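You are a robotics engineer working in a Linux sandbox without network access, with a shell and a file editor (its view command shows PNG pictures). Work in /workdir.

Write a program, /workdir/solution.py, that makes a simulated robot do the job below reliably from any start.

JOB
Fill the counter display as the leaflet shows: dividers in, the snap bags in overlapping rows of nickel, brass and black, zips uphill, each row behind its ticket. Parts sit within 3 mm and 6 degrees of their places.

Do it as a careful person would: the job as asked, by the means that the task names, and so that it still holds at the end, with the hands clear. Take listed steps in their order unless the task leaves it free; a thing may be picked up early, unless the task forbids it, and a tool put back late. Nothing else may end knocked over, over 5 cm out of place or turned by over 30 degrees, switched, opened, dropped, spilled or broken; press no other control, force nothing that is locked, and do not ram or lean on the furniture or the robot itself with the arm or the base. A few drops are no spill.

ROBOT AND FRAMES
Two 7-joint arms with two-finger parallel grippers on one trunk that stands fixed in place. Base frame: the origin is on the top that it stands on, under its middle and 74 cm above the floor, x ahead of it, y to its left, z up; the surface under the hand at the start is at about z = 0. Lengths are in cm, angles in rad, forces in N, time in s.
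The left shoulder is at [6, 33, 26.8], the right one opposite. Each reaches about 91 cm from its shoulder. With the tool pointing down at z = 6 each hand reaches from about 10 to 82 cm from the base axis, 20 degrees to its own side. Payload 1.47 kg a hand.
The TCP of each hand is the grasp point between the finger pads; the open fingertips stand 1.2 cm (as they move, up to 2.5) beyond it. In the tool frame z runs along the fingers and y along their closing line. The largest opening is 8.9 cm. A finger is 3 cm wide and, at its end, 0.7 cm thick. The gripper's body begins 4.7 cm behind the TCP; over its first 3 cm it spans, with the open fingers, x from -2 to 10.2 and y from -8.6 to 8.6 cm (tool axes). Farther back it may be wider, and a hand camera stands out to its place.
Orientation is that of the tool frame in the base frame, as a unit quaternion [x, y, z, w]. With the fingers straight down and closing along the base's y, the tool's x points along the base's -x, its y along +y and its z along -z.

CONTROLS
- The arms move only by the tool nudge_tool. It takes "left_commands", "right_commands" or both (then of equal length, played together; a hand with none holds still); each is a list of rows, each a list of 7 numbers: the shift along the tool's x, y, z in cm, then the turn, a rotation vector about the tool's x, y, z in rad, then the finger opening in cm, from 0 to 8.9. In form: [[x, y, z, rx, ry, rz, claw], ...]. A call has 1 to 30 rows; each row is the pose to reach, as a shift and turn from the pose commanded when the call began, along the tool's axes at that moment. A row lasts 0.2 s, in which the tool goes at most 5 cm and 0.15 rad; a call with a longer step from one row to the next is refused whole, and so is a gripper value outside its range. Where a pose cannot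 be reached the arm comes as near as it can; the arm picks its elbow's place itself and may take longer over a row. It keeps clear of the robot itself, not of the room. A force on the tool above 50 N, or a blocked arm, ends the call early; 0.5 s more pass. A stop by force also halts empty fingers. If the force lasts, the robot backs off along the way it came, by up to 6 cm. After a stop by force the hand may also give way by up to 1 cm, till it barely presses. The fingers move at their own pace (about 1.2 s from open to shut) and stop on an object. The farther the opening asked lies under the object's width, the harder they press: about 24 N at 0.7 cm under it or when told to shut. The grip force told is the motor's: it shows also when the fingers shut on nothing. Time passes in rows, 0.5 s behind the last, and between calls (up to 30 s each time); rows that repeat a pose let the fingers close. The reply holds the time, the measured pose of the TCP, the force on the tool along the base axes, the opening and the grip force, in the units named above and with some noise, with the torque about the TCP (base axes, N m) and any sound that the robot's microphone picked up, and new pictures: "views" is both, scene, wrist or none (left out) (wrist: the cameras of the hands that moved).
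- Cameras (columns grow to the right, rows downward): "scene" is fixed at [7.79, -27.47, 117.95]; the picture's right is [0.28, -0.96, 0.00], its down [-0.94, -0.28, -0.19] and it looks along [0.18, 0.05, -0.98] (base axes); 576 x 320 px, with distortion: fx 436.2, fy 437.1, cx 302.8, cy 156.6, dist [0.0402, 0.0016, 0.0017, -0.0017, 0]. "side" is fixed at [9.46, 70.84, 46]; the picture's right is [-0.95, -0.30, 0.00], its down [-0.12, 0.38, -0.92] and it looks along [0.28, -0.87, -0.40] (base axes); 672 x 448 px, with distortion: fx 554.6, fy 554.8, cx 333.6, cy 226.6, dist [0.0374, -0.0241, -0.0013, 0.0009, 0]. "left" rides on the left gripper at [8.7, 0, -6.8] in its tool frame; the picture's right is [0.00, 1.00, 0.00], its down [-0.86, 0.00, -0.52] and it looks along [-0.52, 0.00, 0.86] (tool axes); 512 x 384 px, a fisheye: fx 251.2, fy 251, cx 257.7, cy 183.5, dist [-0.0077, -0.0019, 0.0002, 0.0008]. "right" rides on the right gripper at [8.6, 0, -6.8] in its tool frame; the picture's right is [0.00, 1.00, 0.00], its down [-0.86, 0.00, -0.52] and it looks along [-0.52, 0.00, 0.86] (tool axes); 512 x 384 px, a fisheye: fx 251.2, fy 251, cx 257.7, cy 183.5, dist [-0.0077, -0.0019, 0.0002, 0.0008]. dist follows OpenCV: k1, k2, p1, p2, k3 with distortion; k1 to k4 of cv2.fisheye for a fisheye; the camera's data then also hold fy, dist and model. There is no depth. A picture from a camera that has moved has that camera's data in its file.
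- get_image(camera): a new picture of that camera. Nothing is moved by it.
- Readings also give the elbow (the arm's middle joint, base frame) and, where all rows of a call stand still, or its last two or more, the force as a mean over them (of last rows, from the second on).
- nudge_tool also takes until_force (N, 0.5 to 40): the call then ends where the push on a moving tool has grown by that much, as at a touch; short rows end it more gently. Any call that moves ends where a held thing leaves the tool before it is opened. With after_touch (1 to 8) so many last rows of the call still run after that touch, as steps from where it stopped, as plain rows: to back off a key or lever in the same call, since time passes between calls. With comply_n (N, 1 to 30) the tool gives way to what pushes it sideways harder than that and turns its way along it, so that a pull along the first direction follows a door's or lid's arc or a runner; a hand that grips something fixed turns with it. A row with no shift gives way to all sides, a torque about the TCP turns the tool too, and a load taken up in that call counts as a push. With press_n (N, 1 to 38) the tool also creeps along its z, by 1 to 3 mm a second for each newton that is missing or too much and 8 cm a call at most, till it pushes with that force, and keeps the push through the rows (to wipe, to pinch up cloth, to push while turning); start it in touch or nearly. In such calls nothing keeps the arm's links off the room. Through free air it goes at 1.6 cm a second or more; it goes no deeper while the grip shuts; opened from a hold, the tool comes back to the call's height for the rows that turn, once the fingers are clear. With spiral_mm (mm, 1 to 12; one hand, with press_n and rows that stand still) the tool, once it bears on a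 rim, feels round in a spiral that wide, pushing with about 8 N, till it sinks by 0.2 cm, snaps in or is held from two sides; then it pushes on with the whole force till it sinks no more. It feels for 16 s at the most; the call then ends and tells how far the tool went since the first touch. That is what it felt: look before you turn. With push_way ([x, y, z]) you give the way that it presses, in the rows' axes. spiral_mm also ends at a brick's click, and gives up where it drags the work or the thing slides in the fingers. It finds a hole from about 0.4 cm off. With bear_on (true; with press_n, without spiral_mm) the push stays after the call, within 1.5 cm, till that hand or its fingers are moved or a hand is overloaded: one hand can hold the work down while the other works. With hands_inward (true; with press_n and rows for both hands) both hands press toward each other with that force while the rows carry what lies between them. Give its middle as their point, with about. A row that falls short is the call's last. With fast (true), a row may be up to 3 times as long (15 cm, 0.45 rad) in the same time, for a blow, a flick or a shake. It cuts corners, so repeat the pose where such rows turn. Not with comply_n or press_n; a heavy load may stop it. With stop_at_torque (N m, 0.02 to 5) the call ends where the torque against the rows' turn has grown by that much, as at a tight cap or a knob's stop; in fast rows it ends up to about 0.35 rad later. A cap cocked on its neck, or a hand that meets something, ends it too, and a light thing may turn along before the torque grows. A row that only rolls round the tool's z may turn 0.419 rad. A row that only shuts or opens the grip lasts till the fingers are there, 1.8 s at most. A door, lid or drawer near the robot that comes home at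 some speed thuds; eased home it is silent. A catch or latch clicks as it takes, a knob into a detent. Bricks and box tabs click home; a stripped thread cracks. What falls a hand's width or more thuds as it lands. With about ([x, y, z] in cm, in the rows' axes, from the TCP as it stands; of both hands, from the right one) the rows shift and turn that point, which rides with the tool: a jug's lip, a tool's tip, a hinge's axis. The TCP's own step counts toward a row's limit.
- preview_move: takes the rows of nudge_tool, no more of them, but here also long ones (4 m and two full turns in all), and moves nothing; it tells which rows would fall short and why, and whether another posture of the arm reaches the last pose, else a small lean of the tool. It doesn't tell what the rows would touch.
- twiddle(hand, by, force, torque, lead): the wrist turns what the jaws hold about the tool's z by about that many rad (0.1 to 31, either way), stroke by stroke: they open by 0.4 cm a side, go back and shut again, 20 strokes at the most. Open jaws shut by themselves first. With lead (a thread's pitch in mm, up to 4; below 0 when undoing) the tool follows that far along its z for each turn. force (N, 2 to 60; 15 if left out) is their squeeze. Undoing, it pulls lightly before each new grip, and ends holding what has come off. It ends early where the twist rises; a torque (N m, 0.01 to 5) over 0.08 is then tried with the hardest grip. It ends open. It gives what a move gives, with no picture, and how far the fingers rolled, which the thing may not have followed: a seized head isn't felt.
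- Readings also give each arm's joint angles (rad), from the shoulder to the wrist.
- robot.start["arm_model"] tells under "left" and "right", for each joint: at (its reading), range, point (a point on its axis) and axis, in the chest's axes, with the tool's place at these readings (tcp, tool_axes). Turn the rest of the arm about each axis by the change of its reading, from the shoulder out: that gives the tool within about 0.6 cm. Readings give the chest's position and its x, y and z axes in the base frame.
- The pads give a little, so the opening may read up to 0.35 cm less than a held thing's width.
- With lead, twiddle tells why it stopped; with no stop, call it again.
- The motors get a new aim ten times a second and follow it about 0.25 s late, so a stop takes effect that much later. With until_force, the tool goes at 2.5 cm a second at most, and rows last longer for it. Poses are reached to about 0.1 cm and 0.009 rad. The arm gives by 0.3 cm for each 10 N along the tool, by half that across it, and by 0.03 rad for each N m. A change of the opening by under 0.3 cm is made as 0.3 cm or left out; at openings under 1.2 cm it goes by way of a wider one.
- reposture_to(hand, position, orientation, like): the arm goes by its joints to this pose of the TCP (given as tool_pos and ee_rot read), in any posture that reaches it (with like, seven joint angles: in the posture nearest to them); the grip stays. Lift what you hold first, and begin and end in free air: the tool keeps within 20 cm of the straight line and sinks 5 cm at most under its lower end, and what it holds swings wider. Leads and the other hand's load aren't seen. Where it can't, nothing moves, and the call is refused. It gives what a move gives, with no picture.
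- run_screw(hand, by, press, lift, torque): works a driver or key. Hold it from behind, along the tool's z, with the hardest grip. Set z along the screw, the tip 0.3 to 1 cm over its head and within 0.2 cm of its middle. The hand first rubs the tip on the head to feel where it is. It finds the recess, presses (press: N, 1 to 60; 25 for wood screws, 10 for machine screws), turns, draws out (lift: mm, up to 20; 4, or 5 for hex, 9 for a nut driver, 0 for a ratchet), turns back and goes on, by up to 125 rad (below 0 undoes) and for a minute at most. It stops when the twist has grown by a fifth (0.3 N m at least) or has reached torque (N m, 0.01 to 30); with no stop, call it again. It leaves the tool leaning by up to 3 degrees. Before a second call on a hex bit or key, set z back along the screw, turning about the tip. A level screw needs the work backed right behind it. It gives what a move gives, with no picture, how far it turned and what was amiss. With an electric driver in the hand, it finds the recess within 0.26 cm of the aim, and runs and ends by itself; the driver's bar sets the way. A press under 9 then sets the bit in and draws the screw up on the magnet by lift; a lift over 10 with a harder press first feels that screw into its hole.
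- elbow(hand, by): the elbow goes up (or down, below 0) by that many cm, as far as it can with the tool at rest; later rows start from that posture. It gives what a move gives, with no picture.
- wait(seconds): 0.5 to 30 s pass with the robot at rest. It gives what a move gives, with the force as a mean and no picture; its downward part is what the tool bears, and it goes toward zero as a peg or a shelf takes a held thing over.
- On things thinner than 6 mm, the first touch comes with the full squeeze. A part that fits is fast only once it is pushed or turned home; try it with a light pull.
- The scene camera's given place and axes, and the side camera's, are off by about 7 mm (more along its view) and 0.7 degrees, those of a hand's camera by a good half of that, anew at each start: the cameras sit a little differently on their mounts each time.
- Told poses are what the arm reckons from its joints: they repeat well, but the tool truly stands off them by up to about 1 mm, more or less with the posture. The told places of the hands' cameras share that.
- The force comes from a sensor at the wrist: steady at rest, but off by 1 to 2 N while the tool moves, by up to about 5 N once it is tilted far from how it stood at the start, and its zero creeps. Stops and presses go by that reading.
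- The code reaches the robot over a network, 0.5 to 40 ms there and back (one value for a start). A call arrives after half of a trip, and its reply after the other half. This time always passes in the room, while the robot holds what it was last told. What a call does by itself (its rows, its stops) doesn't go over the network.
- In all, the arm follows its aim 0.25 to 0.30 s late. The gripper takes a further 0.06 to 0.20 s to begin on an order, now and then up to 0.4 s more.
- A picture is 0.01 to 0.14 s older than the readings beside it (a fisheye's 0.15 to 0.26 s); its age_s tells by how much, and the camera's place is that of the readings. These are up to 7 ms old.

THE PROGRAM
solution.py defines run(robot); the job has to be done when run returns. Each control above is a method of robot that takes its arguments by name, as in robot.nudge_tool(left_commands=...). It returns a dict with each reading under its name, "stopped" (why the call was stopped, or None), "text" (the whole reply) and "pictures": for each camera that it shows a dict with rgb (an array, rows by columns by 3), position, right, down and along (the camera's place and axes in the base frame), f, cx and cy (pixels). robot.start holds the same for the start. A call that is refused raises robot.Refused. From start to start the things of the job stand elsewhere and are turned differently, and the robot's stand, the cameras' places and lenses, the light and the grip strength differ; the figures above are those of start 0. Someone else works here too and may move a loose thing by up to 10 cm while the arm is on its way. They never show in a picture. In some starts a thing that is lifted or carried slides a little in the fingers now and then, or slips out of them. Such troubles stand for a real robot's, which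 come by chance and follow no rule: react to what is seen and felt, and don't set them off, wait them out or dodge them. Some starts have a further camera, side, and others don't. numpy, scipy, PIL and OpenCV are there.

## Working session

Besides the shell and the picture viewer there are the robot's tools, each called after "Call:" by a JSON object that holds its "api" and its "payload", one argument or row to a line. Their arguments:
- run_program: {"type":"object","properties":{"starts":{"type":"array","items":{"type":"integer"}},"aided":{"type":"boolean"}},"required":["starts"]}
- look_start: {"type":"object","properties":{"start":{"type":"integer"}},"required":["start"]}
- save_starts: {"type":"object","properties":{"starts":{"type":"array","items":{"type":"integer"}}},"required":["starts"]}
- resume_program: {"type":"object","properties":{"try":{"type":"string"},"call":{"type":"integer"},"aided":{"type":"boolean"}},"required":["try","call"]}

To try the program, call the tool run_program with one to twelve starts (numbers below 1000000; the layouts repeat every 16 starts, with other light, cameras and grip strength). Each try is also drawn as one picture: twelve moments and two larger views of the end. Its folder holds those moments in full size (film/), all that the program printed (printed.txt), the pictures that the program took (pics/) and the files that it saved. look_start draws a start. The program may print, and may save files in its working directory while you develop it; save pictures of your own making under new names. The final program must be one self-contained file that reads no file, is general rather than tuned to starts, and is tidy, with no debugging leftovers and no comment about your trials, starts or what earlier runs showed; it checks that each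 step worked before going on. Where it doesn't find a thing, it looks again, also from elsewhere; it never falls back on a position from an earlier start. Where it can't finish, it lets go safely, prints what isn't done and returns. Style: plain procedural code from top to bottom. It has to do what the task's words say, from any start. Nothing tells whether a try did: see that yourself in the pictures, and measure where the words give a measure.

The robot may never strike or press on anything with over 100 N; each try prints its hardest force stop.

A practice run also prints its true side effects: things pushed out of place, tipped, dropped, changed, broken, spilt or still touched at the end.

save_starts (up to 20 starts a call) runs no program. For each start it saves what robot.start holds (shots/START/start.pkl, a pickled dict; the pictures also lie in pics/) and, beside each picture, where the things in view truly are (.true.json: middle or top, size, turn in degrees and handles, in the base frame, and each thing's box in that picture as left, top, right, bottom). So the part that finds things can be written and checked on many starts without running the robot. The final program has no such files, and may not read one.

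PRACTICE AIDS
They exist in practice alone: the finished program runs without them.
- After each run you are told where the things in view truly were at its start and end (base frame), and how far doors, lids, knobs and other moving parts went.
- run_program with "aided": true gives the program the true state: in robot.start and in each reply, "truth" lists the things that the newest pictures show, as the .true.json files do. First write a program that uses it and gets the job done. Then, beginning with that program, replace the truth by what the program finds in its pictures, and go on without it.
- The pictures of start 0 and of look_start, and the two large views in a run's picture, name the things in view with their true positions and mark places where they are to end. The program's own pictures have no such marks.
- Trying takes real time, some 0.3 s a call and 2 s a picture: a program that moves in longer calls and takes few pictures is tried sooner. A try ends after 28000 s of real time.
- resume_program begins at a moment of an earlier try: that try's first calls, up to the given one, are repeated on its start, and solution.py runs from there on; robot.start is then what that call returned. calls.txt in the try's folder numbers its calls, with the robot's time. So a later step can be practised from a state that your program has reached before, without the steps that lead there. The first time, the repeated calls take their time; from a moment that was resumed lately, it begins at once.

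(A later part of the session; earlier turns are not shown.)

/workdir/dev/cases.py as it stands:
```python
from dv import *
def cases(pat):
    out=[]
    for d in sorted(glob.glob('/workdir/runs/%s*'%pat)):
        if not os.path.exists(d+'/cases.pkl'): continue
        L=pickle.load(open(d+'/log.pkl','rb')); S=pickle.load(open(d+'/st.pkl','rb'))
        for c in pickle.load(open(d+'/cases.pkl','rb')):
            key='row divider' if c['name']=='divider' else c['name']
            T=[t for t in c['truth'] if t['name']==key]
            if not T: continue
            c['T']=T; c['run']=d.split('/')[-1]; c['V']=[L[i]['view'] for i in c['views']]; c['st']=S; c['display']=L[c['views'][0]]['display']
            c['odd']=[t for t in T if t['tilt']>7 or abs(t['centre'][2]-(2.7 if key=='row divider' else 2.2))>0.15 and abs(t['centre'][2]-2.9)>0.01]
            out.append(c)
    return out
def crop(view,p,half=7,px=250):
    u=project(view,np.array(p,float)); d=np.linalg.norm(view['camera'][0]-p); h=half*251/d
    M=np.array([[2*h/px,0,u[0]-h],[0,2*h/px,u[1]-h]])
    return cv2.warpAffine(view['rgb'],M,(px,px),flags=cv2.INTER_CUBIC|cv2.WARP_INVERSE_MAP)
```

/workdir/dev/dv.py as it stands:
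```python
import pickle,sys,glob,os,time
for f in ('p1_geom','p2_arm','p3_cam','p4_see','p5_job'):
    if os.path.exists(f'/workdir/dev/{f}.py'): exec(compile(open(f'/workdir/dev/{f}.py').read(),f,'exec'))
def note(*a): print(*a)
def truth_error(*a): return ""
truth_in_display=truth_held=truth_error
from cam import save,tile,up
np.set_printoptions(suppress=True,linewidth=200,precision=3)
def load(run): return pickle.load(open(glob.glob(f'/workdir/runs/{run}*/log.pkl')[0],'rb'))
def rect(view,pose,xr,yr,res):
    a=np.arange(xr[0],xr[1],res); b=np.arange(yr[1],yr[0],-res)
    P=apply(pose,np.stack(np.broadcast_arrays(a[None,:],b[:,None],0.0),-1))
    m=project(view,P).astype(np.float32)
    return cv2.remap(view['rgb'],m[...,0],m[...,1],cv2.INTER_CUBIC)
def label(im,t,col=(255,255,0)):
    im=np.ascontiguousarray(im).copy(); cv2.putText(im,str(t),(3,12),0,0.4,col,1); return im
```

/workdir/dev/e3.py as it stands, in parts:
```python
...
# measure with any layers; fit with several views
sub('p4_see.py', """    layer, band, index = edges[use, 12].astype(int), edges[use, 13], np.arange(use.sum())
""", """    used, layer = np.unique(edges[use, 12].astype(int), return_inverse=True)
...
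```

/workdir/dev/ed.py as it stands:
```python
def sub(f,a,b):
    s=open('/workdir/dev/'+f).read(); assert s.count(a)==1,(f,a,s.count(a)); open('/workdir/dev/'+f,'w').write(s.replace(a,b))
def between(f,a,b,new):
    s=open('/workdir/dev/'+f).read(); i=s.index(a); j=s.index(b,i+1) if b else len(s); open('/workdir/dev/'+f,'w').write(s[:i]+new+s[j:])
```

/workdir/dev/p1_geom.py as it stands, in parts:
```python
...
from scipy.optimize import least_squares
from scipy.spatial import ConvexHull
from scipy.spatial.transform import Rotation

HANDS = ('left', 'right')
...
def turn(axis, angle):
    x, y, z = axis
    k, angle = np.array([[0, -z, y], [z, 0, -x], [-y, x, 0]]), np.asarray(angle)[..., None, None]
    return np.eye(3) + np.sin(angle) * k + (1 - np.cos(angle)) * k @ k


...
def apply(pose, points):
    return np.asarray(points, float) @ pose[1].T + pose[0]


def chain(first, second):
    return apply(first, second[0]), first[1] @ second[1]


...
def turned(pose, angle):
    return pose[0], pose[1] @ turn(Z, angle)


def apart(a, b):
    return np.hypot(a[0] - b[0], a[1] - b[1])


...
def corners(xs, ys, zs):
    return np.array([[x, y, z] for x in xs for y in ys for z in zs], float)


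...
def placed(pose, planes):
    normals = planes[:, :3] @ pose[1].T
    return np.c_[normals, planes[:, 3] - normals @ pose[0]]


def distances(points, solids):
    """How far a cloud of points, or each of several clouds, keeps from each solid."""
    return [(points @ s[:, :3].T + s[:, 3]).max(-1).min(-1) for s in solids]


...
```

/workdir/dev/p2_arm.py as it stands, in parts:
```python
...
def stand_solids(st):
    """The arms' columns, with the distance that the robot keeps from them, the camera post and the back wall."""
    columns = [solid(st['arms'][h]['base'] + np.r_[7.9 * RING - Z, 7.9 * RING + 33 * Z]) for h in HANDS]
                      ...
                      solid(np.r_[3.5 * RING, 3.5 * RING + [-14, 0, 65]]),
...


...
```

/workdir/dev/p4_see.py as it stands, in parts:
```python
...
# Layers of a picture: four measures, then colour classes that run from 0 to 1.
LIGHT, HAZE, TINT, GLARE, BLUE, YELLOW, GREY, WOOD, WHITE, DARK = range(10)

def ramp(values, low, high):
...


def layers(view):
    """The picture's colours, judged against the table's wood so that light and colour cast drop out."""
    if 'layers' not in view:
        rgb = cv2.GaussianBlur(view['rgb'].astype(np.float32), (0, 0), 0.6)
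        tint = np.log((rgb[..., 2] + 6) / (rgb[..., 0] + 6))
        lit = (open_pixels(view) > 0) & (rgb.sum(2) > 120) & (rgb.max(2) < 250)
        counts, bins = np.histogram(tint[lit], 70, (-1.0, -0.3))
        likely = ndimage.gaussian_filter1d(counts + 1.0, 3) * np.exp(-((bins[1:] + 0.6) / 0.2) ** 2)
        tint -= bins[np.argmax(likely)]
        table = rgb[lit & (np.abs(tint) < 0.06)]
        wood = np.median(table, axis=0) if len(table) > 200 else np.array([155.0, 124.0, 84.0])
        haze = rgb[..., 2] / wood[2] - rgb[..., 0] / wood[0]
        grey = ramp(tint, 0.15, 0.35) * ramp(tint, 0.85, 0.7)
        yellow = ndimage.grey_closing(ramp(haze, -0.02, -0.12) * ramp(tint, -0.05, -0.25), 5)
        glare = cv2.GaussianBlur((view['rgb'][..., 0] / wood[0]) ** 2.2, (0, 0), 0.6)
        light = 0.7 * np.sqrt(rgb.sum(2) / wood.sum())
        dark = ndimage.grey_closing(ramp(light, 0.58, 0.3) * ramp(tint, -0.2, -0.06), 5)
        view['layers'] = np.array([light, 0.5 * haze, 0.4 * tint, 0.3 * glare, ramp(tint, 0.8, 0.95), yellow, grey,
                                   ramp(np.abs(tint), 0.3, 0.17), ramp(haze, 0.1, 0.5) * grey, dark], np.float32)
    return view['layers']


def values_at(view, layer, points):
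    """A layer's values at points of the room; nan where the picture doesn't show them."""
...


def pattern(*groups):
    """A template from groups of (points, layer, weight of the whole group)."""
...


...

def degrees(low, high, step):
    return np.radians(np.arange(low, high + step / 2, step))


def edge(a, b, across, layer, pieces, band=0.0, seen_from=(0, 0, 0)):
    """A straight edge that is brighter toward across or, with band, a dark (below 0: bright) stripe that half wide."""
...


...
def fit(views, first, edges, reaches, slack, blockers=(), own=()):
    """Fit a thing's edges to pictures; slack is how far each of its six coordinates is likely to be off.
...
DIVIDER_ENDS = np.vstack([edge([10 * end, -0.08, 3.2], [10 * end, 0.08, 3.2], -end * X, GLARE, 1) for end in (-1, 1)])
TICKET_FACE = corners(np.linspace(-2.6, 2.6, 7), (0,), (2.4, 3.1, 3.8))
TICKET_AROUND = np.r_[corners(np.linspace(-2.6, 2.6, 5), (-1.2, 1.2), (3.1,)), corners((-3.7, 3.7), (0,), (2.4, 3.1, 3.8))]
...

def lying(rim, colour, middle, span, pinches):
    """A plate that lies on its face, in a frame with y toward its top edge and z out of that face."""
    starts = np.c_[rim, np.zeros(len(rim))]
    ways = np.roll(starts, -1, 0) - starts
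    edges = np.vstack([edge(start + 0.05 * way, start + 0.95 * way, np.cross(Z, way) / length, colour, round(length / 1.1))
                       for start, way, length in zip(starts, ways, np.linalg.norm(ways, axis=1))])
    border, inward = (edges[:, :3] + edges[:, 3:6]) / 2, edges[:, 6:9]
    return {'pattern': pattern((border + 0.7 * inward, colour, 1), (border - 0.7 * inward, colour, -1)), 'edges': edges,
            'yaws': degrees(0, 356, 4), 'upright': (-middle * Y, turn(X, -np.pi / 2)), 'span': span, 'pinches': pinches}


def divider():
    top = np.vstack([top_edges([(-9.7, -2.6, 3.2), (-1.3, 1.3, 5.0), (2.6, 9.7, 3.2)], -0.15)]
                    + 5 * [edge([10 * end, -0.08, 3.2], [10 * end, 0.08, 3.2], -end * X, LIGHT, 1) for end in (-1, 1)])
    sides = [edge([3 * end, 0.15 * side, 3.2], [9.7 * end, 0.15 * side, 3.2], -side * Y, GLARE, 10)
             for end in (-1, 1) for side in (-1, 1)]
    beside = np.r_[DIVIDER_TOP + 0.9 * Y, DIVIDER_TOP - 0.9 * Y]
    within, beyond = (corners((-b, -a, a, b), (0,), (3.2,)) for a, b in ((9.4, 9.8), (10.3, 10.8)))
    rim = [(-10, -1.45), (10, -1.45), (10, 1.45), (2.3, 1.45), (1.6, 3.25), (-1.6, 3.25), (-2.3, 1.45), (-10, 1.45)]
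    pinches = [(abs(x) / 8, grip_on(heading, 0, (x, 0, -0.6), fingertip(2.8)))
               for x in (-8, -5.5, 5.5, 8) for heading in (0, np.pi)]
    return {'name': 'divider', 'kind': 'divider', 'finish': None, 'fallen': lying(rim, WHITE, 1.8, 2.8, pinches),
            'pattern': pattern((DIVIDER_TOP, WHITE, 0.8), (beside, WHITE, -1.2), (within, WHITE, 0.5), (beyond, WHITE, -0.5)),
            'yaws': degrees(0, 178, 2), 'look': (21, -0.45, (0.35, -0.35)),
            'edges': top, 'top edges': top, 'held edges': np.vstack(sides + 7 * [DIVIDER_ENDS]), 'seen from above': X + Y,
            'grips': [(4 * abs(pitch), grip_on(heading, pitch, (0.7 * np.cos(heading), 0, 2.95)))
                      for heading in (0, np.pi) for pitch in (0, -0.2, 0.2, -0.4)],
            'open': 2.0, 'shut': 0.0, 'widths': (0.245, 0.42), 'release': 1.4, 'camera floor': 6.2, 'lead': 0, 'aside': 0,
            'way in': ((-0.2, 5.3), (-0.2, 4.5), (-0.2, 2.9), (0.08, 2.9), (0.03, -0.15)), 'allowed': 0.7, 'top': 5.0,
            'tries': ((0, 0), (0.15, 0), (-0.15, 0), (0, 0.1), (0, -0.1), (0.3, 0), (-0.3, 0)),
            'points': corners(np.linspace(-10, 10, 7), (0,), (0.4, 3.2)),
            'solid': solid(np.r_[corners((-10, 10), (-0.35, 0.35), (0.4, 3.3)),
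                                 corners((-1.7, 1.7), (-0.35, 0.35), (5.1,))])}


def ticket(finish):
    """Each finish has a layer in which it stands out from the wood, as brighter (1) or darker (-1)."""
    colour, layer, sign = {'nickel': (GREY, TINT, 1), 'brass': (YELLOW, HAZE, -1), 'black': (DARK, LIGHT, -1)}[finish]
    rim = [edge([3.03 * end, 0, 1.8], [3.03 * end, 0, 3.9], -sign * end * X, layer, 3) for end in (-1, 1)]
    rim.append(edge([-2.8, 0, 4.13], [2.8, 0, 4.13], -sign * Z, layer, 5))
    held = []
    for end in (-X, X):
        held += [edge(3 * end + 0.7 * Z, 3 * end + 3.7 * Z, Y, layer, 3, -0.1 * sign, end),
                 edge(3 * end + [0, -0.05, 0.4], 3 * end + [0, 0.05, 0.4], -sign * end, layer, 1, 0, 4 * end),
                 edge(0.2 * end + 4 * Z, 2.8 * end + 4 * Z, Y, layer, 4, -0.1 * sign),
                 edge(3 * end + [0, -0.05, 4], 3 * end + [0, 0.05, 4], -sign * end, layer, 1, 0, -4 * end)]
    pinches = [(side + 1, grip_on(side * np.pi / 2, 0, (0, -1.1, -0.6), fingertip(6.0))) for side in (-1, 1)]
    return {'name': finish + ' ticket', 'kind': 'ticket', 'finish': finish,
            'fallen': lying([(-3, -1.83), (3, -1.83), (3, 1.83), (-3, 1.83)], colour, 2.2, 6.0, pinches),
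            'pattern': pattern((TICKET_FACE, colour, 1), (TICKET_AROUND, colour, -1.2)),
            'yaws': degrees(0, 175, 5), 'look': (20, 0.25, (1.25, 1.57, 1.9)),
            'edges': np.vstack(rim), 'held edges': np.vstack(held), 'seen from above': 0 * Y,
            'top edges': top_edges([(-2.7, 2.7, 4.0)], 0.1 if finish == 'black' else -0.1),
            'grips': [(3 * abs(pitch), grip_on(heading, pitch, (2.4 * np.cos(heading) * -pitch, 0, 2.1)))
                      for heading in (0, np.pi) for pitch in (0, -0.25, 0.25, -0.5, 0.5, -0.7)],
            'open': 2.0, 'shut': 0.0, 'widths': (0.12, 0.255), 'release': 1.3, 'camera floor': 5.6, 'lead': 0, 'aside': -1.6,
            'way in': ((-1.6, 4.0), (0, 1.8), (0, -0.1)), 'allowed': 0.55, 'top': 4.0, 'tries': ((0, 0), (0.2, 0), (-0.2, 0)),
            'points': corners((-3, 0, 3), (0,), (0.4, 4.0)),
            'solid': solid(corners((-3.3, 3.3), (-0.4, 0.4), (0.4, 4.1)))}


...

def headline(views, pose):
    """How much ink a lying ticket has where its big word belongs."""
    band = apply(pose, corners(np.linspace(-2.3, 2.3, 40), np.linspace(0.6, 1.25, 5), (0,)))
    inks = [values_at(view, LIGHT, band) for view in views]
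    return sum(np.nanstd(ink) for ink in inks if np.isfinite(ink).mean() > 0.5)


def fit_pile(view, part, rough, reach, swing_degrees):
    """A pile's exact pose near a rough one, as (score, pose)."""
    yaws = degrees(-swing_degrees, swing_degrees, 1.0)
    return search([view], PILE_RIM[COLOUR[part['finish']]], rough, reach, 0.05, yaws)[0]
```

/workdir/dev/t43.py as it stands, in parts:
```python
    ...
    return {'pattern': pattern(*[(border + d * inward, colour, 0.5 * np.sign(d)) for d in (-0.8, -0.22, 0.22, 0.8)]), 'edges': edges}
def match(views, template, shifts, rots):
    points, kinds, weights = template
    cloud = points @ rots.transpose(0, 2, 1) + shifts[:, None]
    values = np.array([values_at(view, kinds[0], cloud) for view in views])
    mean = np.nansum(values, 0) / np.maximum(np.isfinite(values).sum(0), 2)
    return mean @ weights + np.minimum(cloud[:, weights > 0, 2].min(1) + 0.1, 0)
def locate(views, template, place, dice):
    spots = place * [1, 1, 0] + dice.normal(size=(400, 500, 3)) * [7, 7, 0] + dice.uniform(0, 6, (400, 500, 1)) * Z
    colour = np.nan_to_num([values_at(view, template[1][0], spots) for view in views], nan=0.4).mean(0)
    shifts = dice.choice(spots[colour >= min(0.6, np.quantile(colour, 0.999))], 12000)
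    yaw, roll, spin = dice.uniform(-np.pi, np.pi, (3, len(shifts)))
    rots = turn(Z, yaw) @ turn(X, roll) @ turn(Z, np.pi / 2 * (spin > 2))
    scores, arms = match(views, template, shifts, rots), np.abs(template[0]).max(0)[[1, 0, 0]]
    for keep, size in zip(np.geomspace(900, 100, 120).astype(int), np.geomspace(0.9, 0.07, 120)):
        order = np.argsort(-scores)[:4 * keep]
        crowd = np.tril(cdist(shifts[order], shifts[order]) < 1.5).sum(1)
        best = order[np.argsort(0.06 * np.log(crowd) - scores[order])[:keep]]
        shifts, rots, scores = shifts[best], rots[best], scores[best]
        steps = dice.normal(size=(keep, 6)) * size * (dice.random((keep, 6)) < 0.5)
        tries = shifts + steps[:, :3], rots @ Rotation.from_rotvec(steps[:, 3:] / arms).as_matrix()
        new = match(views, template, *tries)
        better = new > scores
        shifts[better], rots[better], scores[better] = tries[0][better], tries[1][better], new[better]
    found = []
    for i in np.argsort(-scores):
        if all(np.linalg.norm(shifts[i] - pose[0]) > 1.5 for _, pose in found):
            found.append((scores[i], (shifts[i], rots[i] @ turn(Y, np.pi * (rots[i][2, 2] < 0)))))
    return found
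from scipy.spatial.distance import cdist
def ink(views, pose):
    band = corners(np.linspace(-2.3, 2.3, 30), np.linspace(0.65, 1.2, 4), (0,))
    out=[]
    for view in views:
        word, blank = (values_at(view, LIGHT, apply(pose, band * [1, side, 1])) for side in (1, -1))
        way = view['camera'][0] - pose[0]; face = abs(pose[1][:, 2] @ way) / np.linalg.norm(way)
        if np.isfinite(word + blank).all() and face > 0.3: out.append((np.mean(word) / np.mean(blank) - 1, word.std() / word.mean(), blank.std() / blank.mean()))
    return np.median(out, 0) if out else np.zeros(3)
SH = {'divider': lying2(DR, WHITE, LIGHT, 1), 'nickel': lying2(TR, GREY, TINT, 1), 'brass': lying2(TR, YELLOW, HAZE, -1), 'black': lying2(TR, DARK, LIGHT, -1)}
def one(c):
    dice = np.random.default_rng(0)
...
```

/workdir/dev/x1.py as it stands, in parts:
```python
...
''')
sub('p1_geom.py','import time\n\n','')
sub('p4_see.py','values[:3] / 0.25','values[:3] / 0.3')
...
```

View /workdir/v/bare.png

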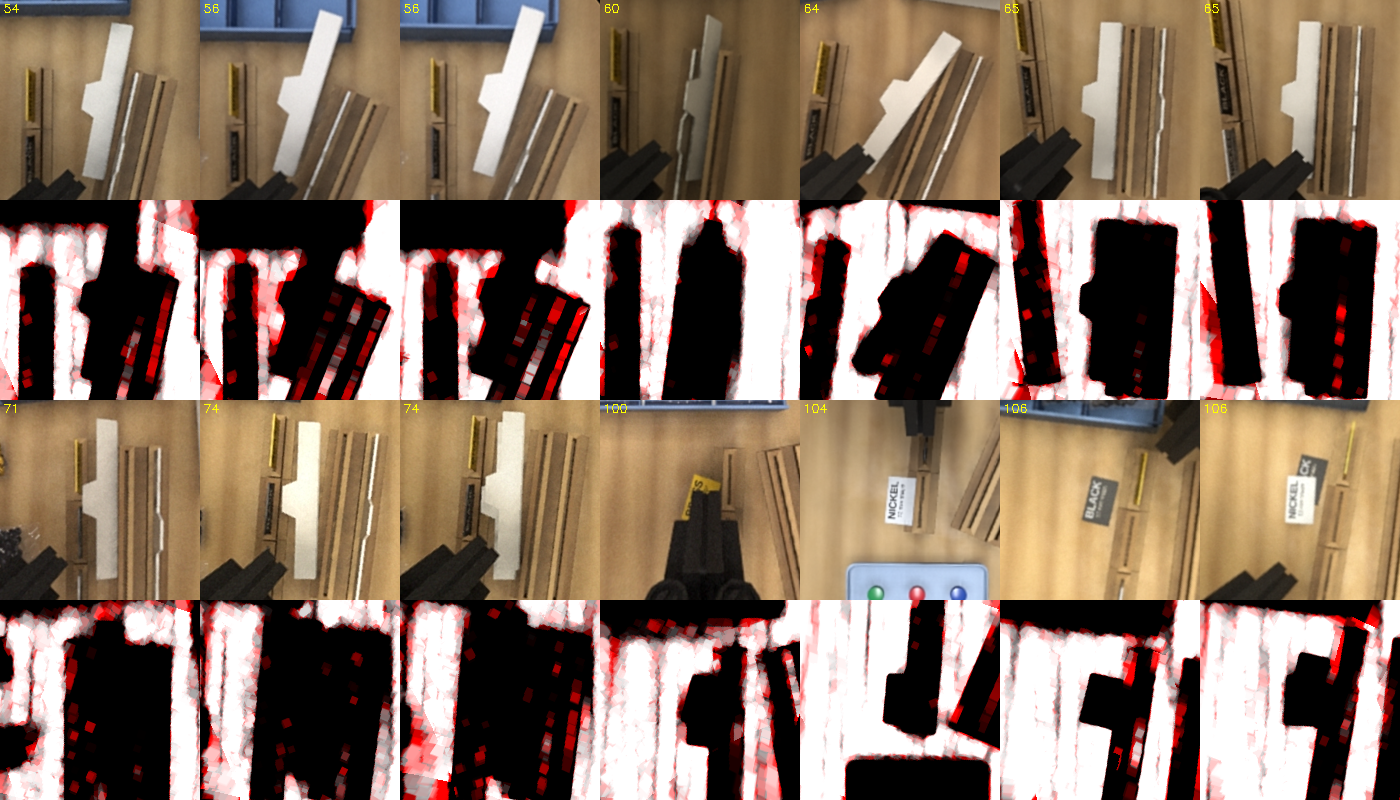

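```bash
cd /workdir; cp -r dev dev_bak7 2>/dev/null; cd dev; cat ed.py; cat > e20.py <<'E'
from ed import *
f='p1_geom.py'
sub(f,"from scipy.spatial import ConvexHull\n","from scipy.spatial import ConvexHull\nfrom scipy.spatial.distance import cdist\n")
f='p4_see.py'
sub(f,"LIGHT, HAZE, TINT, GLARE, BLUE, YELLOW, GREY, WOOD, WHITE, DARK = range(10)","LIGHT, HAZE, TINT, GLARE, BLUE, YELLOW, GREY, WOOD, WHITE, DARK, BARE = range(11)")
between(f,"        dark = ndimage.grey_closing","    return view['layers']","""        blue, wooden = ramp(tint, 0.8, 0.95), ramp(np.abs(tint), 0.3, 0.17)
        dark = np.maximum(ndimage.grey_closing(ramp(light, 0.58, 0.3) * ramp(tint, -0.2, -0.06), 5) * (1 - blue),
                          grey * ramp(ndimage.grey_opening(light, 5), 0.7, 0.55))
        busy = ndimage.grey_closing(ndimage.gaussian_gradient_magnitude(np.log(light + 0.02), 1.0), 9)
        view['layers'] = np.array([light, 0.5 * haze, 0.4 * tint, 0.3 * glare, blue, yellow, grey, wooden,
                                   ramp(haze, 0.1, 0.5) * grey, dark, wooden * ramp(busy, 0.018, 0.01)], np.float32)
""")
sub(f,"def degrees(low, high, step):",'''def match(views, template, shifts, rots):
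    """How well a template of one layer fits the pictures at each of many poses above the table."""
    points, kinds, weights = template
    cloud = points @ rots.transpose(0, 2, 1) + shifts[:, None]
    values = np.array([values_at(view, kinds[0], cloud) for view in views])
    mean = np.nansum(values, 0) / np.maximum(np.isfinite(values).sum(0), 2)
    return mean @ weights + np.minimum(cloud[:, weights > 0, 2].min(1) + 0.1, 0)


def search_space(views, template, place, dice, blockers):
    """Poses, turned any way, at which a flat template fits several pictures near a place; the best first.

    Random poses at points of the template's colour climb uphill, while the poor and the crowded ones drop out."""
    spots = place * [1, 1, 0] + dice.normal(size=(400, 500, 3)) * [7, 7, 0] + dice.uniform(0, 6, (400, 500, 1)) * Z
    colour = np.nan_to_num([values_at(view, template[1][0], spots) for view in views], nan=0.4).mean(0)
    colour *= np.min(distances(spots[:, :, None], blockers), 0) > 0
    shifts = dice.choice(spots[colour >= min(0.55, np.quantile(colour, 0.998))], 12000)
    yaw, roll, spin = dice.uniform(-np.pi, np.pi, (3, len(shifts)))
    rots = turn(Z, yaw) @ turn(X, roll) @ turn(Z, np.pi / 2 * (spin > 2))
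    scores, arms = match(views, template, shifts, rots), np.abs(template[0]).max(0)[[1, 0, 0]]
    for keep, size in zip(np.geomspace(900, 100, 120).astype(int), np.geomspace(0.9, 0.07, 120)):
        merits = scores - apart(shifts.T, place) / 50
        order = np.argsort(-merits)[:4 * keep]
        crowd = np.tril(cdist(shifts[order], shifts[order]) < 1.5).sum(1)
        best = order[np.argsort(0.06 * np.log(crowd) - merits[order])[:keep]]
        shifts, rots, scores = shifts[best], rots[best], scores[best]
        steps = dice.normal(size=(keep, 6)) * size * (dice.random((keep, 6)) < 0.5)
        tries = shifts + steps[:, :3], rots @ Rotation.from_rotvec(steps[:, 3:] / arms).as_matrix()
        new = match(views, template, *tries)
        better = new > scores
        shifts[better], rots[better], scores[better] = tries[0][better], tries[1][better], new[better]
    found = []
    for i in np.argsort(apart(shifts.T, place) / 50 - scores):
        if scores[i] > 0.3 and all(np.linalg.norm(shifts[i] - pose[0]) > 1.5 for pose in found):
            found.append((shifts[i], rots[i] @ turn(Y, np.pi * (rots[i][2, 2] < 0))))
    return found


def degrees(low, high, step):''')
between(f,"def lying(rim","def divider():",'''def fallen_plate(rim, colour, layer, sign):
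    """The looks of a plate's face, in a frame with y toward its top edge and z out of that face."""
    starts = np.c_[rim, np.zeros(len(rim))]
    ways = np.roll(starts, -1, 0) - starts
    edges = np.vstack([edge(start + 0.05 * way, start + 0.95 * way, sign * np.cross(Z, way) / length, layer,
                            round(np.sqrt(6 * length)))
                       for start, way, length in zip(starts, ways, np.linalg.norm(ways, axis=1))])
    border, inward = (edges[:, :3] + edges[:, 3:6]) / 2, sign * edges[:, 6:9]
    return {'pattern': pattern(*[(border + d * inward, colour, 0.5 * np.sign(d)) for d in (-0.8, -0.22, 0.22, 0.8)]),
            'edges': edges, 'upright': ((starts[0, 1] - 0.35) * Y, turn(X, -np.pi / 2))}


''')
sub(f,"'fallen': lying(rim, WHITE, 1.8, 2.8, pinches),","\n            'fallen': {**fallen_plate(rim, WHITE, LIGHT, 1), 'span': 2.8, 'pinches': pinches},")
sub(f,"'finish': None, \n","'finish': None,\n")
sub(f,"'fallen': lying([(-3, -1.83), (3, -1.83), (3, 1.83), (-3, 1.83)], colour, 2.2, 6.0, pinches),","'fallen': {**fallen_plate(TICKET_RIM, colour, layer, sign), 'span': 6.0, 'pinches': pinches},")
sub(f,"TICKET_FACE = ","TICKET_RIM = (-3, -1.83), (3, -1.83), (3, 1.83), (-3, 1.83)\nTICKET_WORD = corners(np.linspace(-2.3, 2.3, 30), np.linspace(0.65, 1.2, 4), (0,))\nTICKET_FACE = ")
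between(f,"def headline(views","def fit_pile(",'''def lettering(part, views, pose):
    """How much more ink of its kind a ticket has where its big word belongs than on its blank foot."""
    inks = []
    for view in views:
        word, blank = (values_at(view, LIGHT, apply(pose, TICKET_WORD * [1, side, 1])) for side in (1, -1))
        way = view['camera'][0] - pose[0]
        if np.isfinite(word + blank).all() and abs(way @ pose[1][:, 2]) > 0.3 * np.linalg.norm(way):
            light_ink = np.percentile(word, 80) > 1.45 * np.median(blank)
            inks.append((word.std() / word.mean() - 1.3 * blank.std() / blank.mean()) * (light_ink == (part['finish'] == 'black')))
    return np.mean(inks) if inks else 0.0


def fit_plate(part, views, rough):
    """A fallen plate's exact pose near a rough one, or None if it isn't there."""
    if part['kind'] == 'ticket':
        rough = max(rough, turned(rough, np.pi), key=lambda pose: lettering(part, views, pose))
    pose, share, count = fit(views, rough, part['fallen']['edges'], (4, 3, 2), (0.3, 0.3, 0.3, 0.15, 0.08, 0.08))
    note('  plate? %.2f %d' % (share, count), pose[0], pose[1][:, 1], 'ink %.3f' % (lettering(part, views, pose) if part['kind'] == 'ticket' else 0)) if share > 0.4 else 0  #dbg
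    if part['kind'] == 'ticket' and lettering(part, views, pose) < 0.012:
        return None
    return pose if share > 0.5 and count >= 20 else None


''')
E
python3 e20.py; cat > t46.py <<'E'
from cases import *
import dv
def one(c):
    out=[]
    dv.note=lambda *a: out.append('      '+' '.join(str(x) for x in a))
    dice = np.random.default_rng(0)
    fin = c['name'].split()[0]; V = c['V'][1:]; part = divider() if fin=='divider' else ticket(fin)
    for v in V: v.pop('layers',None)
    st=c['st']; bl=stand_solids(st)+st['tall']+[placed(chain(c['display'],s),k['solid']) for k,s in st['done'][:c['done']] if k['kind']!='bag']
    t0 = time.time(); F = search_space(V, part['fallen']['pattern'], c['place'], dice, bl); t1=time.time()-t0
    res='NONE'
    for k,r in enumerate(F[:10]):
        p=fit_plate(part,V,r)
        if p:
            mid = apply(p, [0, 0.9 * (fin == 'divider'), 0]); t = min(c['T'], key=lambda t: np.linalg.norm(mid - t['centre']))
            U=chain(p,part['fallen']['upright'])
            res='#%d err %s tilt %.0f/%.0f inplane %.1f z %.2f'%(k,(mid-t['centre']).round(2),np.degrees(np.arccos(p[1][2,1])),t['tilt'],np.degrees(p[1][2,0]),U[0][2])
            if np.linalg.norm(mid-t['centre'])>0.45: res+=' BAD'
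            break
    ok = 'BAD' not in res and res!='NONE'
    return '%s %-7s %s %.0fs %s'%(c['run'][4:],fin,'odd' if c['odd'] else '   ',t1,res)+(out[-1][11:20]+out[-1][-10:] if ok else '\n'+'\n'.join(out)+'\n   '+str([(t['centre'],t['tilt']) for t in c['T']]))
if __name__ == '__main__':
    import multiprocessing as mp
    C = [c for c in cases(sys.argv[1]) if len(sys.argv) <= 2 or c['odd']]
    for r in mp.Pool(2).imap(one, C): print(r)
E
OMP_NUM_THREADS=1 python3 t46.py 031
```

```text
def sub(f,a,b):
    s=open('/workdir/dev/'+f).read(); assert s.count(a)==1,(f,a,s.count(a)); open('/workdir/dev/'+f,'w').write(s.replace(a,b))
def between(f,a,b,new):
    s=open('/workdir/dev/'+f).read(); i=s.index(a); j=s.index(b,i+1) if b else len(s); open('/workdir/dev/'+f,'w').write(s[:i]+new+s[j:])
start100 nickel      2s #0 err [-0.    0.01  0.31] tilt 4/0 inplane -2.0 z 0.33te? 0.67  ink 0.044
start100 black   odd 2s #0 err [ 0.   -0.04 -0.12] tilt 0/0 inplane -0.0 z 1.10te? 0.98  ink 0.039
start100 brass   odd 2s #0 err [ 0.2  -0.01  0.05] tilt 90/97 inplane -2.6 z 0.55te? 0.75  ink 0.071
start101 nickel      2s #0 err [ 0.01 -0.07  0.35] tilt 7/5 inplane 2.0 z 0.38te? 0.70  ink 0.066
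start101 black       2s #0 err [-0.07 -0.06 -0.12] tilt 5/0 inplane -2.3 z -0.09te? 0.78  ink 0.036
start101 brass   odd 2s #0 err [ 0.05 -0.08 -0.02] tilt 3/0 inplane -0.6 z 1.21te? 0.69  ink 0.046
start102 black       2s NONE
        plate? 0.76 44 [ 32.381 -49.017   2.135] [0.096 0.037 0.995] ink 0.000
        plate? 0.47 41 [ 31.817 -48.902   1.034] [ 0.845 -0.044  0.534] ink 0.000
        plate? 0.66 29 [ 39.647 -31.992   3.292] [-0.041 -0.184  0.982] ink 0.000
        plate? 0.59 26 [ 41.327 -31.198   2.598] [-0.031 -0.982  0.186] ink 0.000
        plate? 0.53 26 [ 35.464 -30.875   2.12 ] [ 0.128  0.165 -0.978] ink 0.000
   [([32.4, -49.0, 2.2], 4)]
start102 brass       2s #0 err [0.17 0.09 0.19] tilt 3/0 inplane 1.1 z 0.21te? 0.71  ink 0.071
start102 nickel  odd 2s #0 err [ 0.01 -0.01  0.24] tilt 12/14 inplane -11.0 z 0.90te? 0.65  ink 0.045
start104 nickel  odd 2s #0 err [-0.05 -0.02  0.19] tilt 101/99 inplane 3.6 z 1.02te? 0.86  ink 0.073
start104 black   odd 2s #0 err [-0.    0.07 -0.06] tilt 1/0 inplane -0.3 z 1.16te? 0.76  ink 0.035
start105 black       2s NONE
        plate? 0.69 46 [ 33.422 -47.353   2.208] [-0.015  0.014  1.   ] ink 0.000
        plate? 0.51 45 [ 32.928 -47.28    0.91 ] [0.85  0.014 0.527] ink 0.000
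        plate? 0.64 28 [ 40.337 -33.122   3.499] [ 0.21   0.182 -0.96 ] ink 0.000
        plate? 0.59 26 [ 41.608 -31.765   2.103] [0.658 0.753 0.003] ink 0.000
        plate? 0.67 51 [ 27.882 -31.786   1.495] [-0.118  0.133 -0.984] ink 0.000
        plate? 0.62 28 [ 39.919 -27.291   2.619] [ 0.112 -0.975 -0.194] ink 0.000
        plate? 0.63 29 [ 42.791 -30.371   0.628] [-0.11  -0.968  0.224] ink 0.000
        plate? 0.63 22 [ 39.348 -31.403   1.638] [-0.633  0.769 -0.084] ink 0.000
        plate? 0.43 23 [ 39.117 -34.07    4.673] [-0.089 -0.938  0.335] ink 0.000
   [([33.4, -47.4, 2.2], 0)]
start105 brass       2s #0 err [ 0.02 -0.11  0.46] tilt 7/5 inplane -3.6 z 0.49 BAD
        plate? 0.63 53 [ 33.224 -39.61    2.656] [-0.106  0.064  0.992] ink 0.026
   [([33.2, -39.5, 2.2], 5)]
start105 nickel      2s #2 err [ -6.17 -10.11  -1.25] tilt 80/4 inplane -5.1 z 0.58 BAD
        plate? 0.73 52 [ 32.977 -55.224   2.762] [-0.098 -0.061  0.993] ink 0.000
        plate? 0.51 36 [ 26.835 -65.305   0.952] [ 0.004 -0.985  0.17 ] ink 0.037
   [([33.0, -55.2, 2.2], 4)]
start106 black   odd 2s #0 err [-0.03 -0.   -0.17] tilt 89/90 inplane -0.2 z -0.11te? 1.00  ink 0.080
start106 nickel  odd 2s #0 err [-0.01 -0.14  0.15] tilt 89/90 inplane 4.7 z 0.40te? 0.62  ink 0.055
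start106 brass   odd 2s #0 err [-0.02 -0.05  0.02] tilt 91/85 inplane 0.2 z 0.47te? 0.69  ink 0.051
start111 nickel      2s NONE
        plate? 0.70 49 [ 33.649 -55.854   2.489] [-0.046 -0.045  0.998] ink 0.000
        plate? 0.48 42 [ 39.145 -65.371   0.346] [-0.007  1.     0.024] ink -0.053
        plate? 0.49 35 [ 26.905 -65.308   0.773] [ 0.005 -0.998  0.066] ink 0.042
        plate? 0.44 39 [ 40.338 -66.541   0.685] [ 0.993 -0.037 -0.114] ink -0.063
        plate? 0.41 30 [ 26.902 -65.086   1.714] [-0.073 -0.896  0.437] ink 0.014
   [([33.6, -55.9, 2.2], 0)]
start111 brass   odd 2s #0 err [-0.07 -0.01 -0.11] tilt 114/117 inplane 1.0 z 1.66te? 0.93  ink 0.108
start111 black   odd 2s #0 err [ 0.04 -0.   -0.15] tilt 0/0 inplane -0.0 z 1.07te? 0.97  ink 0.074
start96 brass       2s #0 err [-0.01  0.04  0.45] tilt 5/0 inplane 3.8 z 0.48 BAD
        plate? 0.59 34 [ 37.786 -40.459   2.654] [0.052 0.061 0.997] ink 0.030
   [([37.8, -40.5, 2.2], 0)]
start96 nickel  odd 2s #0 err [-0.02 -0.07  0.06] tilt 89/90 inplane 3.6 z 0.13te? 0.91  ink 0.067
start96 black   odd 2s #0 err [-0.03 -0.05  0.43] tilt 106/95 inplane 0.5 z 1.42te? 0.64  ink 0.098
start97 nickel      2s #0 err [0.   0.09 0.27] tilt 3/0 inplane 1.0 z 0.29te? 0.69  ink 0.072
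start97 black   odd 2s #0 err [-0.    0.06 -0.11] tilt 95/95 inplane 1.2 z 0.37te? 0.99  ink 0.131
start97 brass       2s #0 err [-0.06  0.03  0.65] tilt 3/5 inplane -1.6 z 0.68 BAD
        plate? 0.66 46 [ 33.538 -40.37    2.854] [-0.042  0.025  0.999] ink 0.040
   [([33.6, -40.4, 2.2], 5)]
start98 nickel      2s #0 err [ 0.06 -0.02  0.36] tilt 5/0 inplane 4.1 z 0.39te? 0.73  ink 0.079
start98 black   odd 2s #0 err [-0.01  0.02  0.  ] tilt 89/90 inplane -57.2 z 3.38te? 0.85  ink 0.049
start98 brass   odd 2s #0 err [ 0.05 -0.02 -0.14] tilt 86/90 inplane -0.8 z -0.00te? 0.91  ink 0.060
```

```bash
cd /workdir/dev; cat > e21.py <<'E'
from ed import *
f='p4_see.py'
between(f,"def lettering(part","def fit_pile(",'''def lettering(views, pose):
    """How much ink a ticket has where its big word belongs, and how bright it is there against the table."""
    inks = []
    for view in views:
        word, blank = (values_at(view, LIGHT, apply(pose, TICKET_WORD * [1, side, 1])) for side in (1, -1))
        way = view['camera'][0] - pose[0]
        if np.isfinite(word + blank).all() and abs(way @ pose[1][:, 2]) > 0.3 * np.linalg.norm(way):
            face = np.nanmedian(values_at(view, LIGHT, apply(pose, TICKET_MARGINS)))
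            inks.append((word.std() / word.mean() - blank.std() / blank.mean(), word.mean() / face))
    return np.mean(inks, 0) if inks else np.zeros(2)


def fit_plate(part, views, rough):
    """A fallen plate's exact pose near a rough one, or None if it isn't there."""
    if part['kind'] == 'ticket':
        rough = max(rough, turned(rough, np.pi), key=lambda pose: lettering(views, pose)[0])
    pose, share, count = fit(views, rough, part['fallen']['edges'], (4, 3, 2), (0.3, 0.3, 0.3, 0.15, 0.08, 0.08))
    note('  plate? %.2f %d' % (share, count), pose[0], pose[1][:, 1], 'ink %.3f %.2f' % tuple(lettering(views, pose))) if share > 0.4 else 0  #dbg
    if part['kind'] == 'ticket':
        ink, brightness = lettering(views, pose)
        if ink < 0.02 or (brightness > 1.15) != (part['finish'] == 'black'):
            return None
    return pose if share > 0.53 and count >= 20 else None


''')
sub(f,"and how bright it is there against the table","and how bright that word is against its ground")
sub(f,"TICKET_FACE = ","TICKET_MARGINS = corners((-2.5, -2.3, 2.3, 2.5), (-0.3, -0.1, 0.1), (0,))\nTICKET_FACE = ")
E
python3 e21.py; sed -i 's/out\[-1\]\[11:20\]+out\[-1\]\[-10:\]/out[-1][14:22]+out[-1][-15:]/; s/>0.45: res/>0.75: res/' t46.py; OMP_NUM_THREADS=1 python3 t46.py 031 | cut -c1-150;  OMP_NUM_THREADS=1 python3 t46.py 030 | cut -c1-130
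```

```text
start100 nickel      2s NONE
        plate? 0.67 47 [ 32.596 -54.885   2.506] [-0.055 -0.035  0.998] ink 0.105 1.18
        plate? 0.45 30 [ 26.977 -65.364   0.917] [ 0.012 -0.988  0.154] ink 0.059 0.96
        plate? 0.48 42 [ 39.168 -65.312   0.661] [ 0.    -0.986  0.166] ink 0.073 0.97
        plate? 0.47 27 [ 25.761 -66.535   1.137] [-0.97  -0.041 -0.238] ink -0.004 0.95
        plate? 0.49 43 [ 40.368 -66.499   0.479] [0.993 0.013 0.121] ink -0.076 0.98
   [([32.6, -54.9, 2.2], 0)]
start100 black   odd 2s #0 err [ 0.   -0.04 -0.12] tilt 0/0 inplane -0.0 z 1.10 0.98 54 ink 0.074 1.56
start100 brass   odd 2s #0 err [ 0.2  -0.01  0.05] tilt 90/97 inplane -2.6 z 0.55 0.75 59 ink 0.074 0.85
start101 nickel      2s #0 err [ 0.01 -0.07  0.35] tilt 7/5 inplane 2.0 z 0.38 0.70 40 ink 0.082 1.13
start101 black       2s #0 err [-0.07 -0.06 -0.12] tilt 5/0 inplane -2.3 z -0.09 0.78 51 ink 0.066 1.42
start101 brass   odd 2s #0 err [ 0.05 -0.08 -0.02] tilt 3/0 inplane -0.6 z 1.21 0.69 49 ink 0.061 0.89
start102 black       2s NONE
        plate? 0.76 44 [ 32.381 -49.017   2.135] [0.096 0.037 0.995] ink 0.011 1.49
        plate? 0.47 41 [ 31.817 -48.902   1.034] [ 0.845 -0.044  0.534] ink 0.072 0.82
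        plate? 0.66 29 [ 39.642 -31.988   3.289] [ 0.045  0.183 -0.982] ink 0.018 0.98
        plate? 0.59 26 [ 41.327 -31.198   2.598] [-0.031 -0.982  0.186] ink 0.099 0.97
        plate? 0.53 26 [ 35.464 -30.875   2.12 ] [ 0.128  0.165 -0.978] ink 0.015 0.97
   [([32.4, -49.0, 2.2], 4)]
start102 brass       2s NONE
        plate? 0.71 42 [ 33.166 -41.108   2.391] [-0.055 -0.016  0.998] ink 0.086 1.22
        plate? 0.58 35 [ 33.217 -41.148   3.231] [-0.148  0.028 -0.989] ink 0.019 0.65
   [([33.0, -41.2, 2.2], 0)]
start102 nickel  odd 2s #0 err [ 0.01 -0.01  0.24] tilt 12/14 inplane -11.0 z 0.90 0.65 39 ink 0.058 1.08
start104 nickel  odd 2s #0 err [-0.05 -0.02  0.19] tilt 101/99 inplane 3.6 z 1.02 0.86 76 ink 0.079 0.85
start104 black   odd 2s NONE
        plate? 0.76 41 [ 35.396 -42.833   3.335] [ 0.01  -0.007 -1.   ] ink -0.019 1.11
        plate? 0.44 25 [ 42.167 -29.855   3.189] [ 0.311 -0.902 -0.3  ] ink 0.016 0.86
        plate? 0.49 43 [ 30.57  -28.953   2.643] [ 0.19  -0.971 -0.146] ink 0.042 1.02
        plate? 0.68 48 [ 30.042 -32.898   1.372] [-0.123  0.094 -0.988] ink 0.005 0.95
        plate? 0.62 33 [ 43.79  -28.512   2.64 ] [ 0.895 -0.107  0.434] ink -0.001 1.01
        plate? 0.69 41 [ 44.995 -33.251   1.358] [ 0.058  0.095 -0.994] ink 0.002 0.99
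        plate? 0.55 41 [ 31.765 -33.026   1.517] [-0.098  0.099 -0.99 ] ink 0.006 0.95
        plate? 0.49 29 [ 40.026 -33.366   1.766] [ 0.051  0.1   -0.994] ink 0.003 0.96
        plate? 0.49 32 [ 35.687 -33.316   1.844] [ 0.075  0.1   -0.992] ink 0.005 0.94
   [([35.4, -42.9, 3.4], 0)]
start105 black       2s NONE
        plate? 0.69 46 [ 33.422 -47.353   2.208] [-0.015  0.014  1.   ] ink 0.008 1.54
        plate? 0.51 45 [ 32.928 -47.28    0.91 ] [0.85  0.014 0.527] ink 0.069 1.10
        plate? 0.64 28 [ 40.337 -33.122   3.499] [ 0.21   0.182 -0.96 ] ink 0.010 0.94
        plate? 0.59 26 [ 41.608 -31.765   2.103] [-0.658 -0.753 -0.003] ink 0.016 0.94
        plate? 0.67 51 [ 27.882 -31.786   1.495] [-0.118  0.133 -0.984] ink 0.008 0.94
        plate? 0.62 28 [ 39.919 -27.291   2.619] [-0.112  0.975  0.194] ink 0.010 1.10
        plate? 0.63 29 [ 42.791 -30.371   0.628] [-0.11  -0.968  0.224] ink 0.007 0.94
        plate? 0.63 22 [ 39.349 -31.404   1.638] [ 0.633 -0.769  0.084] ink 0.015 0.93
        plate? 0.43 23 [ 39.117 -34.07    4.673] [-0.089 -0.938  0.335] ink 0.013 0.94
   [([33.4, -47.4, 2.2], 0)]
start105 brass       2s #5 err [-5.24 19.94  0.63] tilt 100/5 inplane -15.1 z 3.22 BAD
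        plate? 0.63 53 [ 33.224 -39.61    2.656] [-0.106  0.064  0.992] ink 0.082 1.30
        plate? 0.41 26 [ 33.461 -39.463   4.33 ] [-0.443 -0.022 -0.896] ink 0.241 0.75
        plate? 0.42 24 [ 33.943 -41.      5.541] [-0.009  1.    -0.   ] ink 0.009 1.59
        plate? 0.53 31 [ 27.958 -19.557   2.835] [ 0.395 -0.901 -0.178] ink 0.034 0.87
   [([33.2, -39.5, 2.2], 5)]
start105 nickel      2s NONE
        plate? 0.73 52 [ 32.977 -55.224   2.762] [-0.098 -0.061  0.993] ink 0.090 1.27
        plate? 0.51 36 [ 26.835 -65.305   0.952] [ 0.004 -0.985  0.17 ] ink 0.047 0.97
        plate? 0.45 40 [ 39.04  -65.422   0.556] [-0.009 -0.998  0.064] ink 0.053 0.97
        plate? 0.42 19 [ 34.606 -37.108   6.49 ] [ 0.441 -0.893 -0.091] ink -0.091 0.93
        plate? 0.48 42 [ 40.209 -66.595   0.578] [ 0.998 -0.003  0.065] ink -0.066 0.98
        plate? 0.49 31 [ 25.61  -66.472   1.131] [-0.975 -0.042 -0.219] ink 0.003 0.94
   [([33.0, -55.2, 2.2], 4)]
start106 black   odd 2s #0 err [-0.03 -0.   -0.17] tilt 89/90 inplane -0.2 z -0.11 1.00 88 ink 0.091 1.47
start106 nickel  odd 2s #0 err [-0.01 -0.14  0.15] tilt 89/90 inplane 4.7 z 0.40 0.62 53 ink 0.060 0.85
start106 brass   odd 2s #0 err [-0.02 -0.05  0.02] tilt 91/85 inplane 0.2 z 0.47 0.69 47 ink 0.053 0.86
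start111 nickel      2s NONE
        plate? 0.70 49 [ 33.649 -55.854   2.489] [-0.046 -0.045  0.998] ink 0.118 1.17
        plate? 0.48 42 [ 39.145 -65.371   0.346] [-0.007  1.     0.024] ink -0.035 1.00
        plate? 0.49 35 [ 26.905 -65.308   0.773] [ 0.005 -0.998  0.066] ink 0.051 0.98
        plate? 0.44 39 [ 40.338 -66.541   0.685] [ 0.993 -0.037 -0.114] ink -0.040 0.98
        plate? 0.41 30 [ 26.902 -65.086   1.714] [-0.073 -0.896  0.437] ink 0.027 0.98
   [([33.6, -55.9, 2.2], 0)]
start111 brass   odd 2s #0 err [-0.07 -0.01 -0.11] tilt 114/117 inplane 1.0 z 1.66 0.93 82 ink 0.113 0.80
start111 black   odd 2s #0 err [ 0.04 -0.   -0.15] tilt 0/0 inplane -0.0 z 1.07 0.97 60 ink 0.108 1.59
start96 brass       2s NONE
        plate? 0.59 34 [ 37.786 -40.459   2.654] [0.052 0.061 0.997] ink 0.084 1.25
   [([37.8, -40.5, 2.2], 0)]
start96 nickel  odd 2s #0 err [-0.02 -0.07  0.06] tilt 89/90 inplane 3.6 z 0.13 0.91 80 ink 0.075 0.85
start96 black   odd 2s #0 err [-0.03 -0.05  0.43] tilt 106/95 inplane 0.5 z 1.42 0.64 56 ink 0.112 1.50
start97 nickel      2s NONE
        plate? 0.69 48 [ 34.802 -55.809   2.468] [-0.055 -0.025  0.998] ink 0.088 1.17
        plate? 0.45 40 [ 39.096 -65.219   0.577] [ 0.005 -0.999  0.04 ] ink 0.058 0.98
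        plate? 0.48 22 [ 33.946 -64.635   2.862] [ 0.56   0.829 -0.009] ink 0.000 0.98
        plate? 0.51 39 [ 26.939 -65.298   0.681] [-0.013  0.996 -0.093] ink -0.033 1.00
        plate? 0.45 40 [ 40.277 -66.382   0.597] [1.    0.01  0.011] ink -0.065 0.99
        plate? 0.52 36 [ 25.767 -66.471   0.723] [-1.    -0.016 -0.014] ink -0.034 0.97
   [([34.8, -55.9, 2.2], 0)]
start97 black   odd 2s #0 err [-0.    0.06 -0.11] tilt 95/95 inplane 1.2 z 0.37 0.99 87 ink 0.138 1.55
start97 brass       2s #1 err [ 3.51 14.65  1.23] tilt 110/5 inplane 18.6 z 4.18 BAD
        plate? 0.66 46 [ 33.538 -40.37    2.854] [-0.042  0.025  0.999] ink 0.060 1.38
        plate? 0.68 36 [ 37.108 -25.752   3.427] [-0.906 -0.245 -0.345] ink 0.039 1.15
   [([33.6, -40.4, 2.2], 5)]
start98 nickel      2s NONE
        plate? 0.73 51 [ 33.958 -52.922   2.558] [0.043 0.076 0.996] ink 0.090 1.18
        plate? 0.48 33 [ 34.017 -52.893   3.105] [-0.106  0.007 -0.994] ink -0.000 0.84
        plate? 0.44 23 [ 26.931 -65.274   0.774] [-0.005 -0.97   0.243] ink 0.070 0.94
        plate? 0.47 41 [ 39.127 -65.398   0.469] [-0.002 -0.997  0.073] ink 0.044 0.98
   [([33.9, -52.9, 2.2], 0)]
start98 black   odd 2s #0 err [-0.01  0.02  0.  ] tilt 89/90 inplane -57.2 z 3.38 0.85 57 ink 0.073 1.46
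start98 brass   odd 2s #0 err [ 0.05 -0.02 -0.14] tilt 86/90 inplane -0.8 z -0.00 0.91 75 ink 0.065 0.86
start54 divider     4s NONE
        plate? 0.49 61 [ 42.216 -47.999   4.322] [ 0.376 -0.092 -0.922] ink 0.098 1.24
   [([42.6, -48.2, 2.7], 0), ([46.3, -49.0, 2.7], 6)]
start54 divider odd 4s #0 err [ 0.04 -0.05  0.09] tilt 97/96 inplane 0.1 z 0.79 0.96 16ink -0.017 1.03
start56 divider odd 4s #0 err [-0.1   0.01 -0.05] tilt 87/90 inplane 11.0 z 1.92 0.86 13ink -0.014 1.00
start56 divider odd 4s #0 err [-0.08  0.03 -0.06] tilt 87/90 inplane 11.0 z 1.91 0.89 13ink -0.009 1.00
start60 divider     4s #0 err [-0.01 -0.07  0.29] tilt 6/6 inplane 0.3 z 0.30 0.78 83ink -0.012 1.10
start60 divider odd 4s #0 err [-0.1   0.18 -0.1 ] tilt 46/43 inplane 0.6 z 0.11 0.66 10ink -0.035 1.09
start62 divider     4s NONE
        plate? 0.40 49 [ 33.39  -65.185   0.63 ] [-0.008  1.     0.026] ink -0.010 0.98
   [([41.3, -50.1, 2.7], 2), ([45.0, -50.2, 2.7], 0)]
start62 divider     4s NONE
        plate? 0.52 63 [ 44.89  -50.32    2.148] [-0.114 -0.005  0.993] ink -0.009 1.13
   [([41.4, -50.1, 2.7], 0), ([44.8, -50.2, 2.7], 6)]
start64 divider     3s NONE
        plate? 0.41 29 [ 52.797 -48.229   2.389] [-0.102  0.108  0.989] ink -0.010 1.12
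        plate? 0.50 35 [ 49.805 -47.026   2.195] [-0.016 -0.025  1.   ] ink 0.036 1.17
        plate? 0.41 45 [ 52.636 -49.029   4.479] [-0.219  0.09  -0.972] ink 0.002 1.40
   [([49.7, -46.9, 2.7], 0), ([52.8, -48.3, 2.7], 6)]
start64 divider odd 4s #0 err [-0.01 -0.07 -0.04] tilt 104/106 inplane 3.7 z 1.59 0.88 14ink -0.005 1.00
start65 divider odd 4s #0 err [-0.11  0.09 -0.03] tilt 95/96 inplane 0.1 z 0.62 0.87 14ink -0.021 1.01
start65 divider odd 4s #0 err [-0.14  0.    0.01] tilt 97/96 inplane 0.3 z 0.74 0.92 14ink -0.021 1.02
start66 divider     4s #0 err [-0.01 -0.13  0.38] tilt 1/0 inplane 0.0 z 0.38 0.57 94 ink 0.027 1.10
start66 divider     4s #0 err [-0.08 -0.11  0.34] tilt 2/3 inplane -0.1 z 0.34 0.71 12 ink 0.023 1.11
start68 divider     4s #0 err [ 0.08 -0.01  0.27] tilt 6/6 inplane 0.1 z 0.28 0.61 74 ink 0.019 1.06
start68 divider     4s #0 err [ 0.06 -0.11  0.29] tilt 5/4 inplane 0.0 z 0.30 0.62 84 ink 0.029 1.12
start69 divider     4s NONE
        plate? 0.53 57 [ 43.572 -45.211   2.219] [-0.04  -0.02   0.999] ink 0.034 1.08
        plate? 0.45 66 [ 53.493 -38.844   1.623] [0.563 0.067 0.823] ink 0.202 0.79
        plate? 0.43 66 [ 44.293 -45.231   4.177] [-0.656 -0.01  -0.755] ink 0.140 1.09
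   [([40.1, -45.4, 2.7], 0), ([43.5, -45.2, 2.7], 6)]
start69 divider     4s #0 err [ 0.06 -0.09  0.36] tilt 7/6 inplane 0.4 z 0.38 0.68 74ink -0.020 1.14
start71 divider     4s #0 err [-0.04  0.01  0.34] tilt 4/0 inplane -0.1 z 0.35 0.64 73 ink 0.003 1.08
start71 divider odd 3s #0 err [ 0.04 -0.01  0.1 ] tilt 71/71 inplane 0.6 z 0.40 0.78 13ink -0.033 1.02
start74 divider odd 3s #0 err [0.06 0.04 0.15] tilt 85/87 inplane -1.0 z 0.43 0.95 15ink -0.013 1.00
start74 divider odd 4s #0 err [-0.01 -0.03  0.14] tilt 84/86 inplane -1.2 z 0.35 0.58 94 ink 0.012 0.96
start83 divider     4s #0 err [ 0.03 -0.09  0.36] tilt 2/0 inplane -0.1 z 0.36 0.70 87 ink 0.004 1.09
start83 divider     3s #0 err [ 0.03 -0.06  0.28] tilt 6/6 inplane 0.1 z 0.30 0.63 79 ink 0.007 1.06
```

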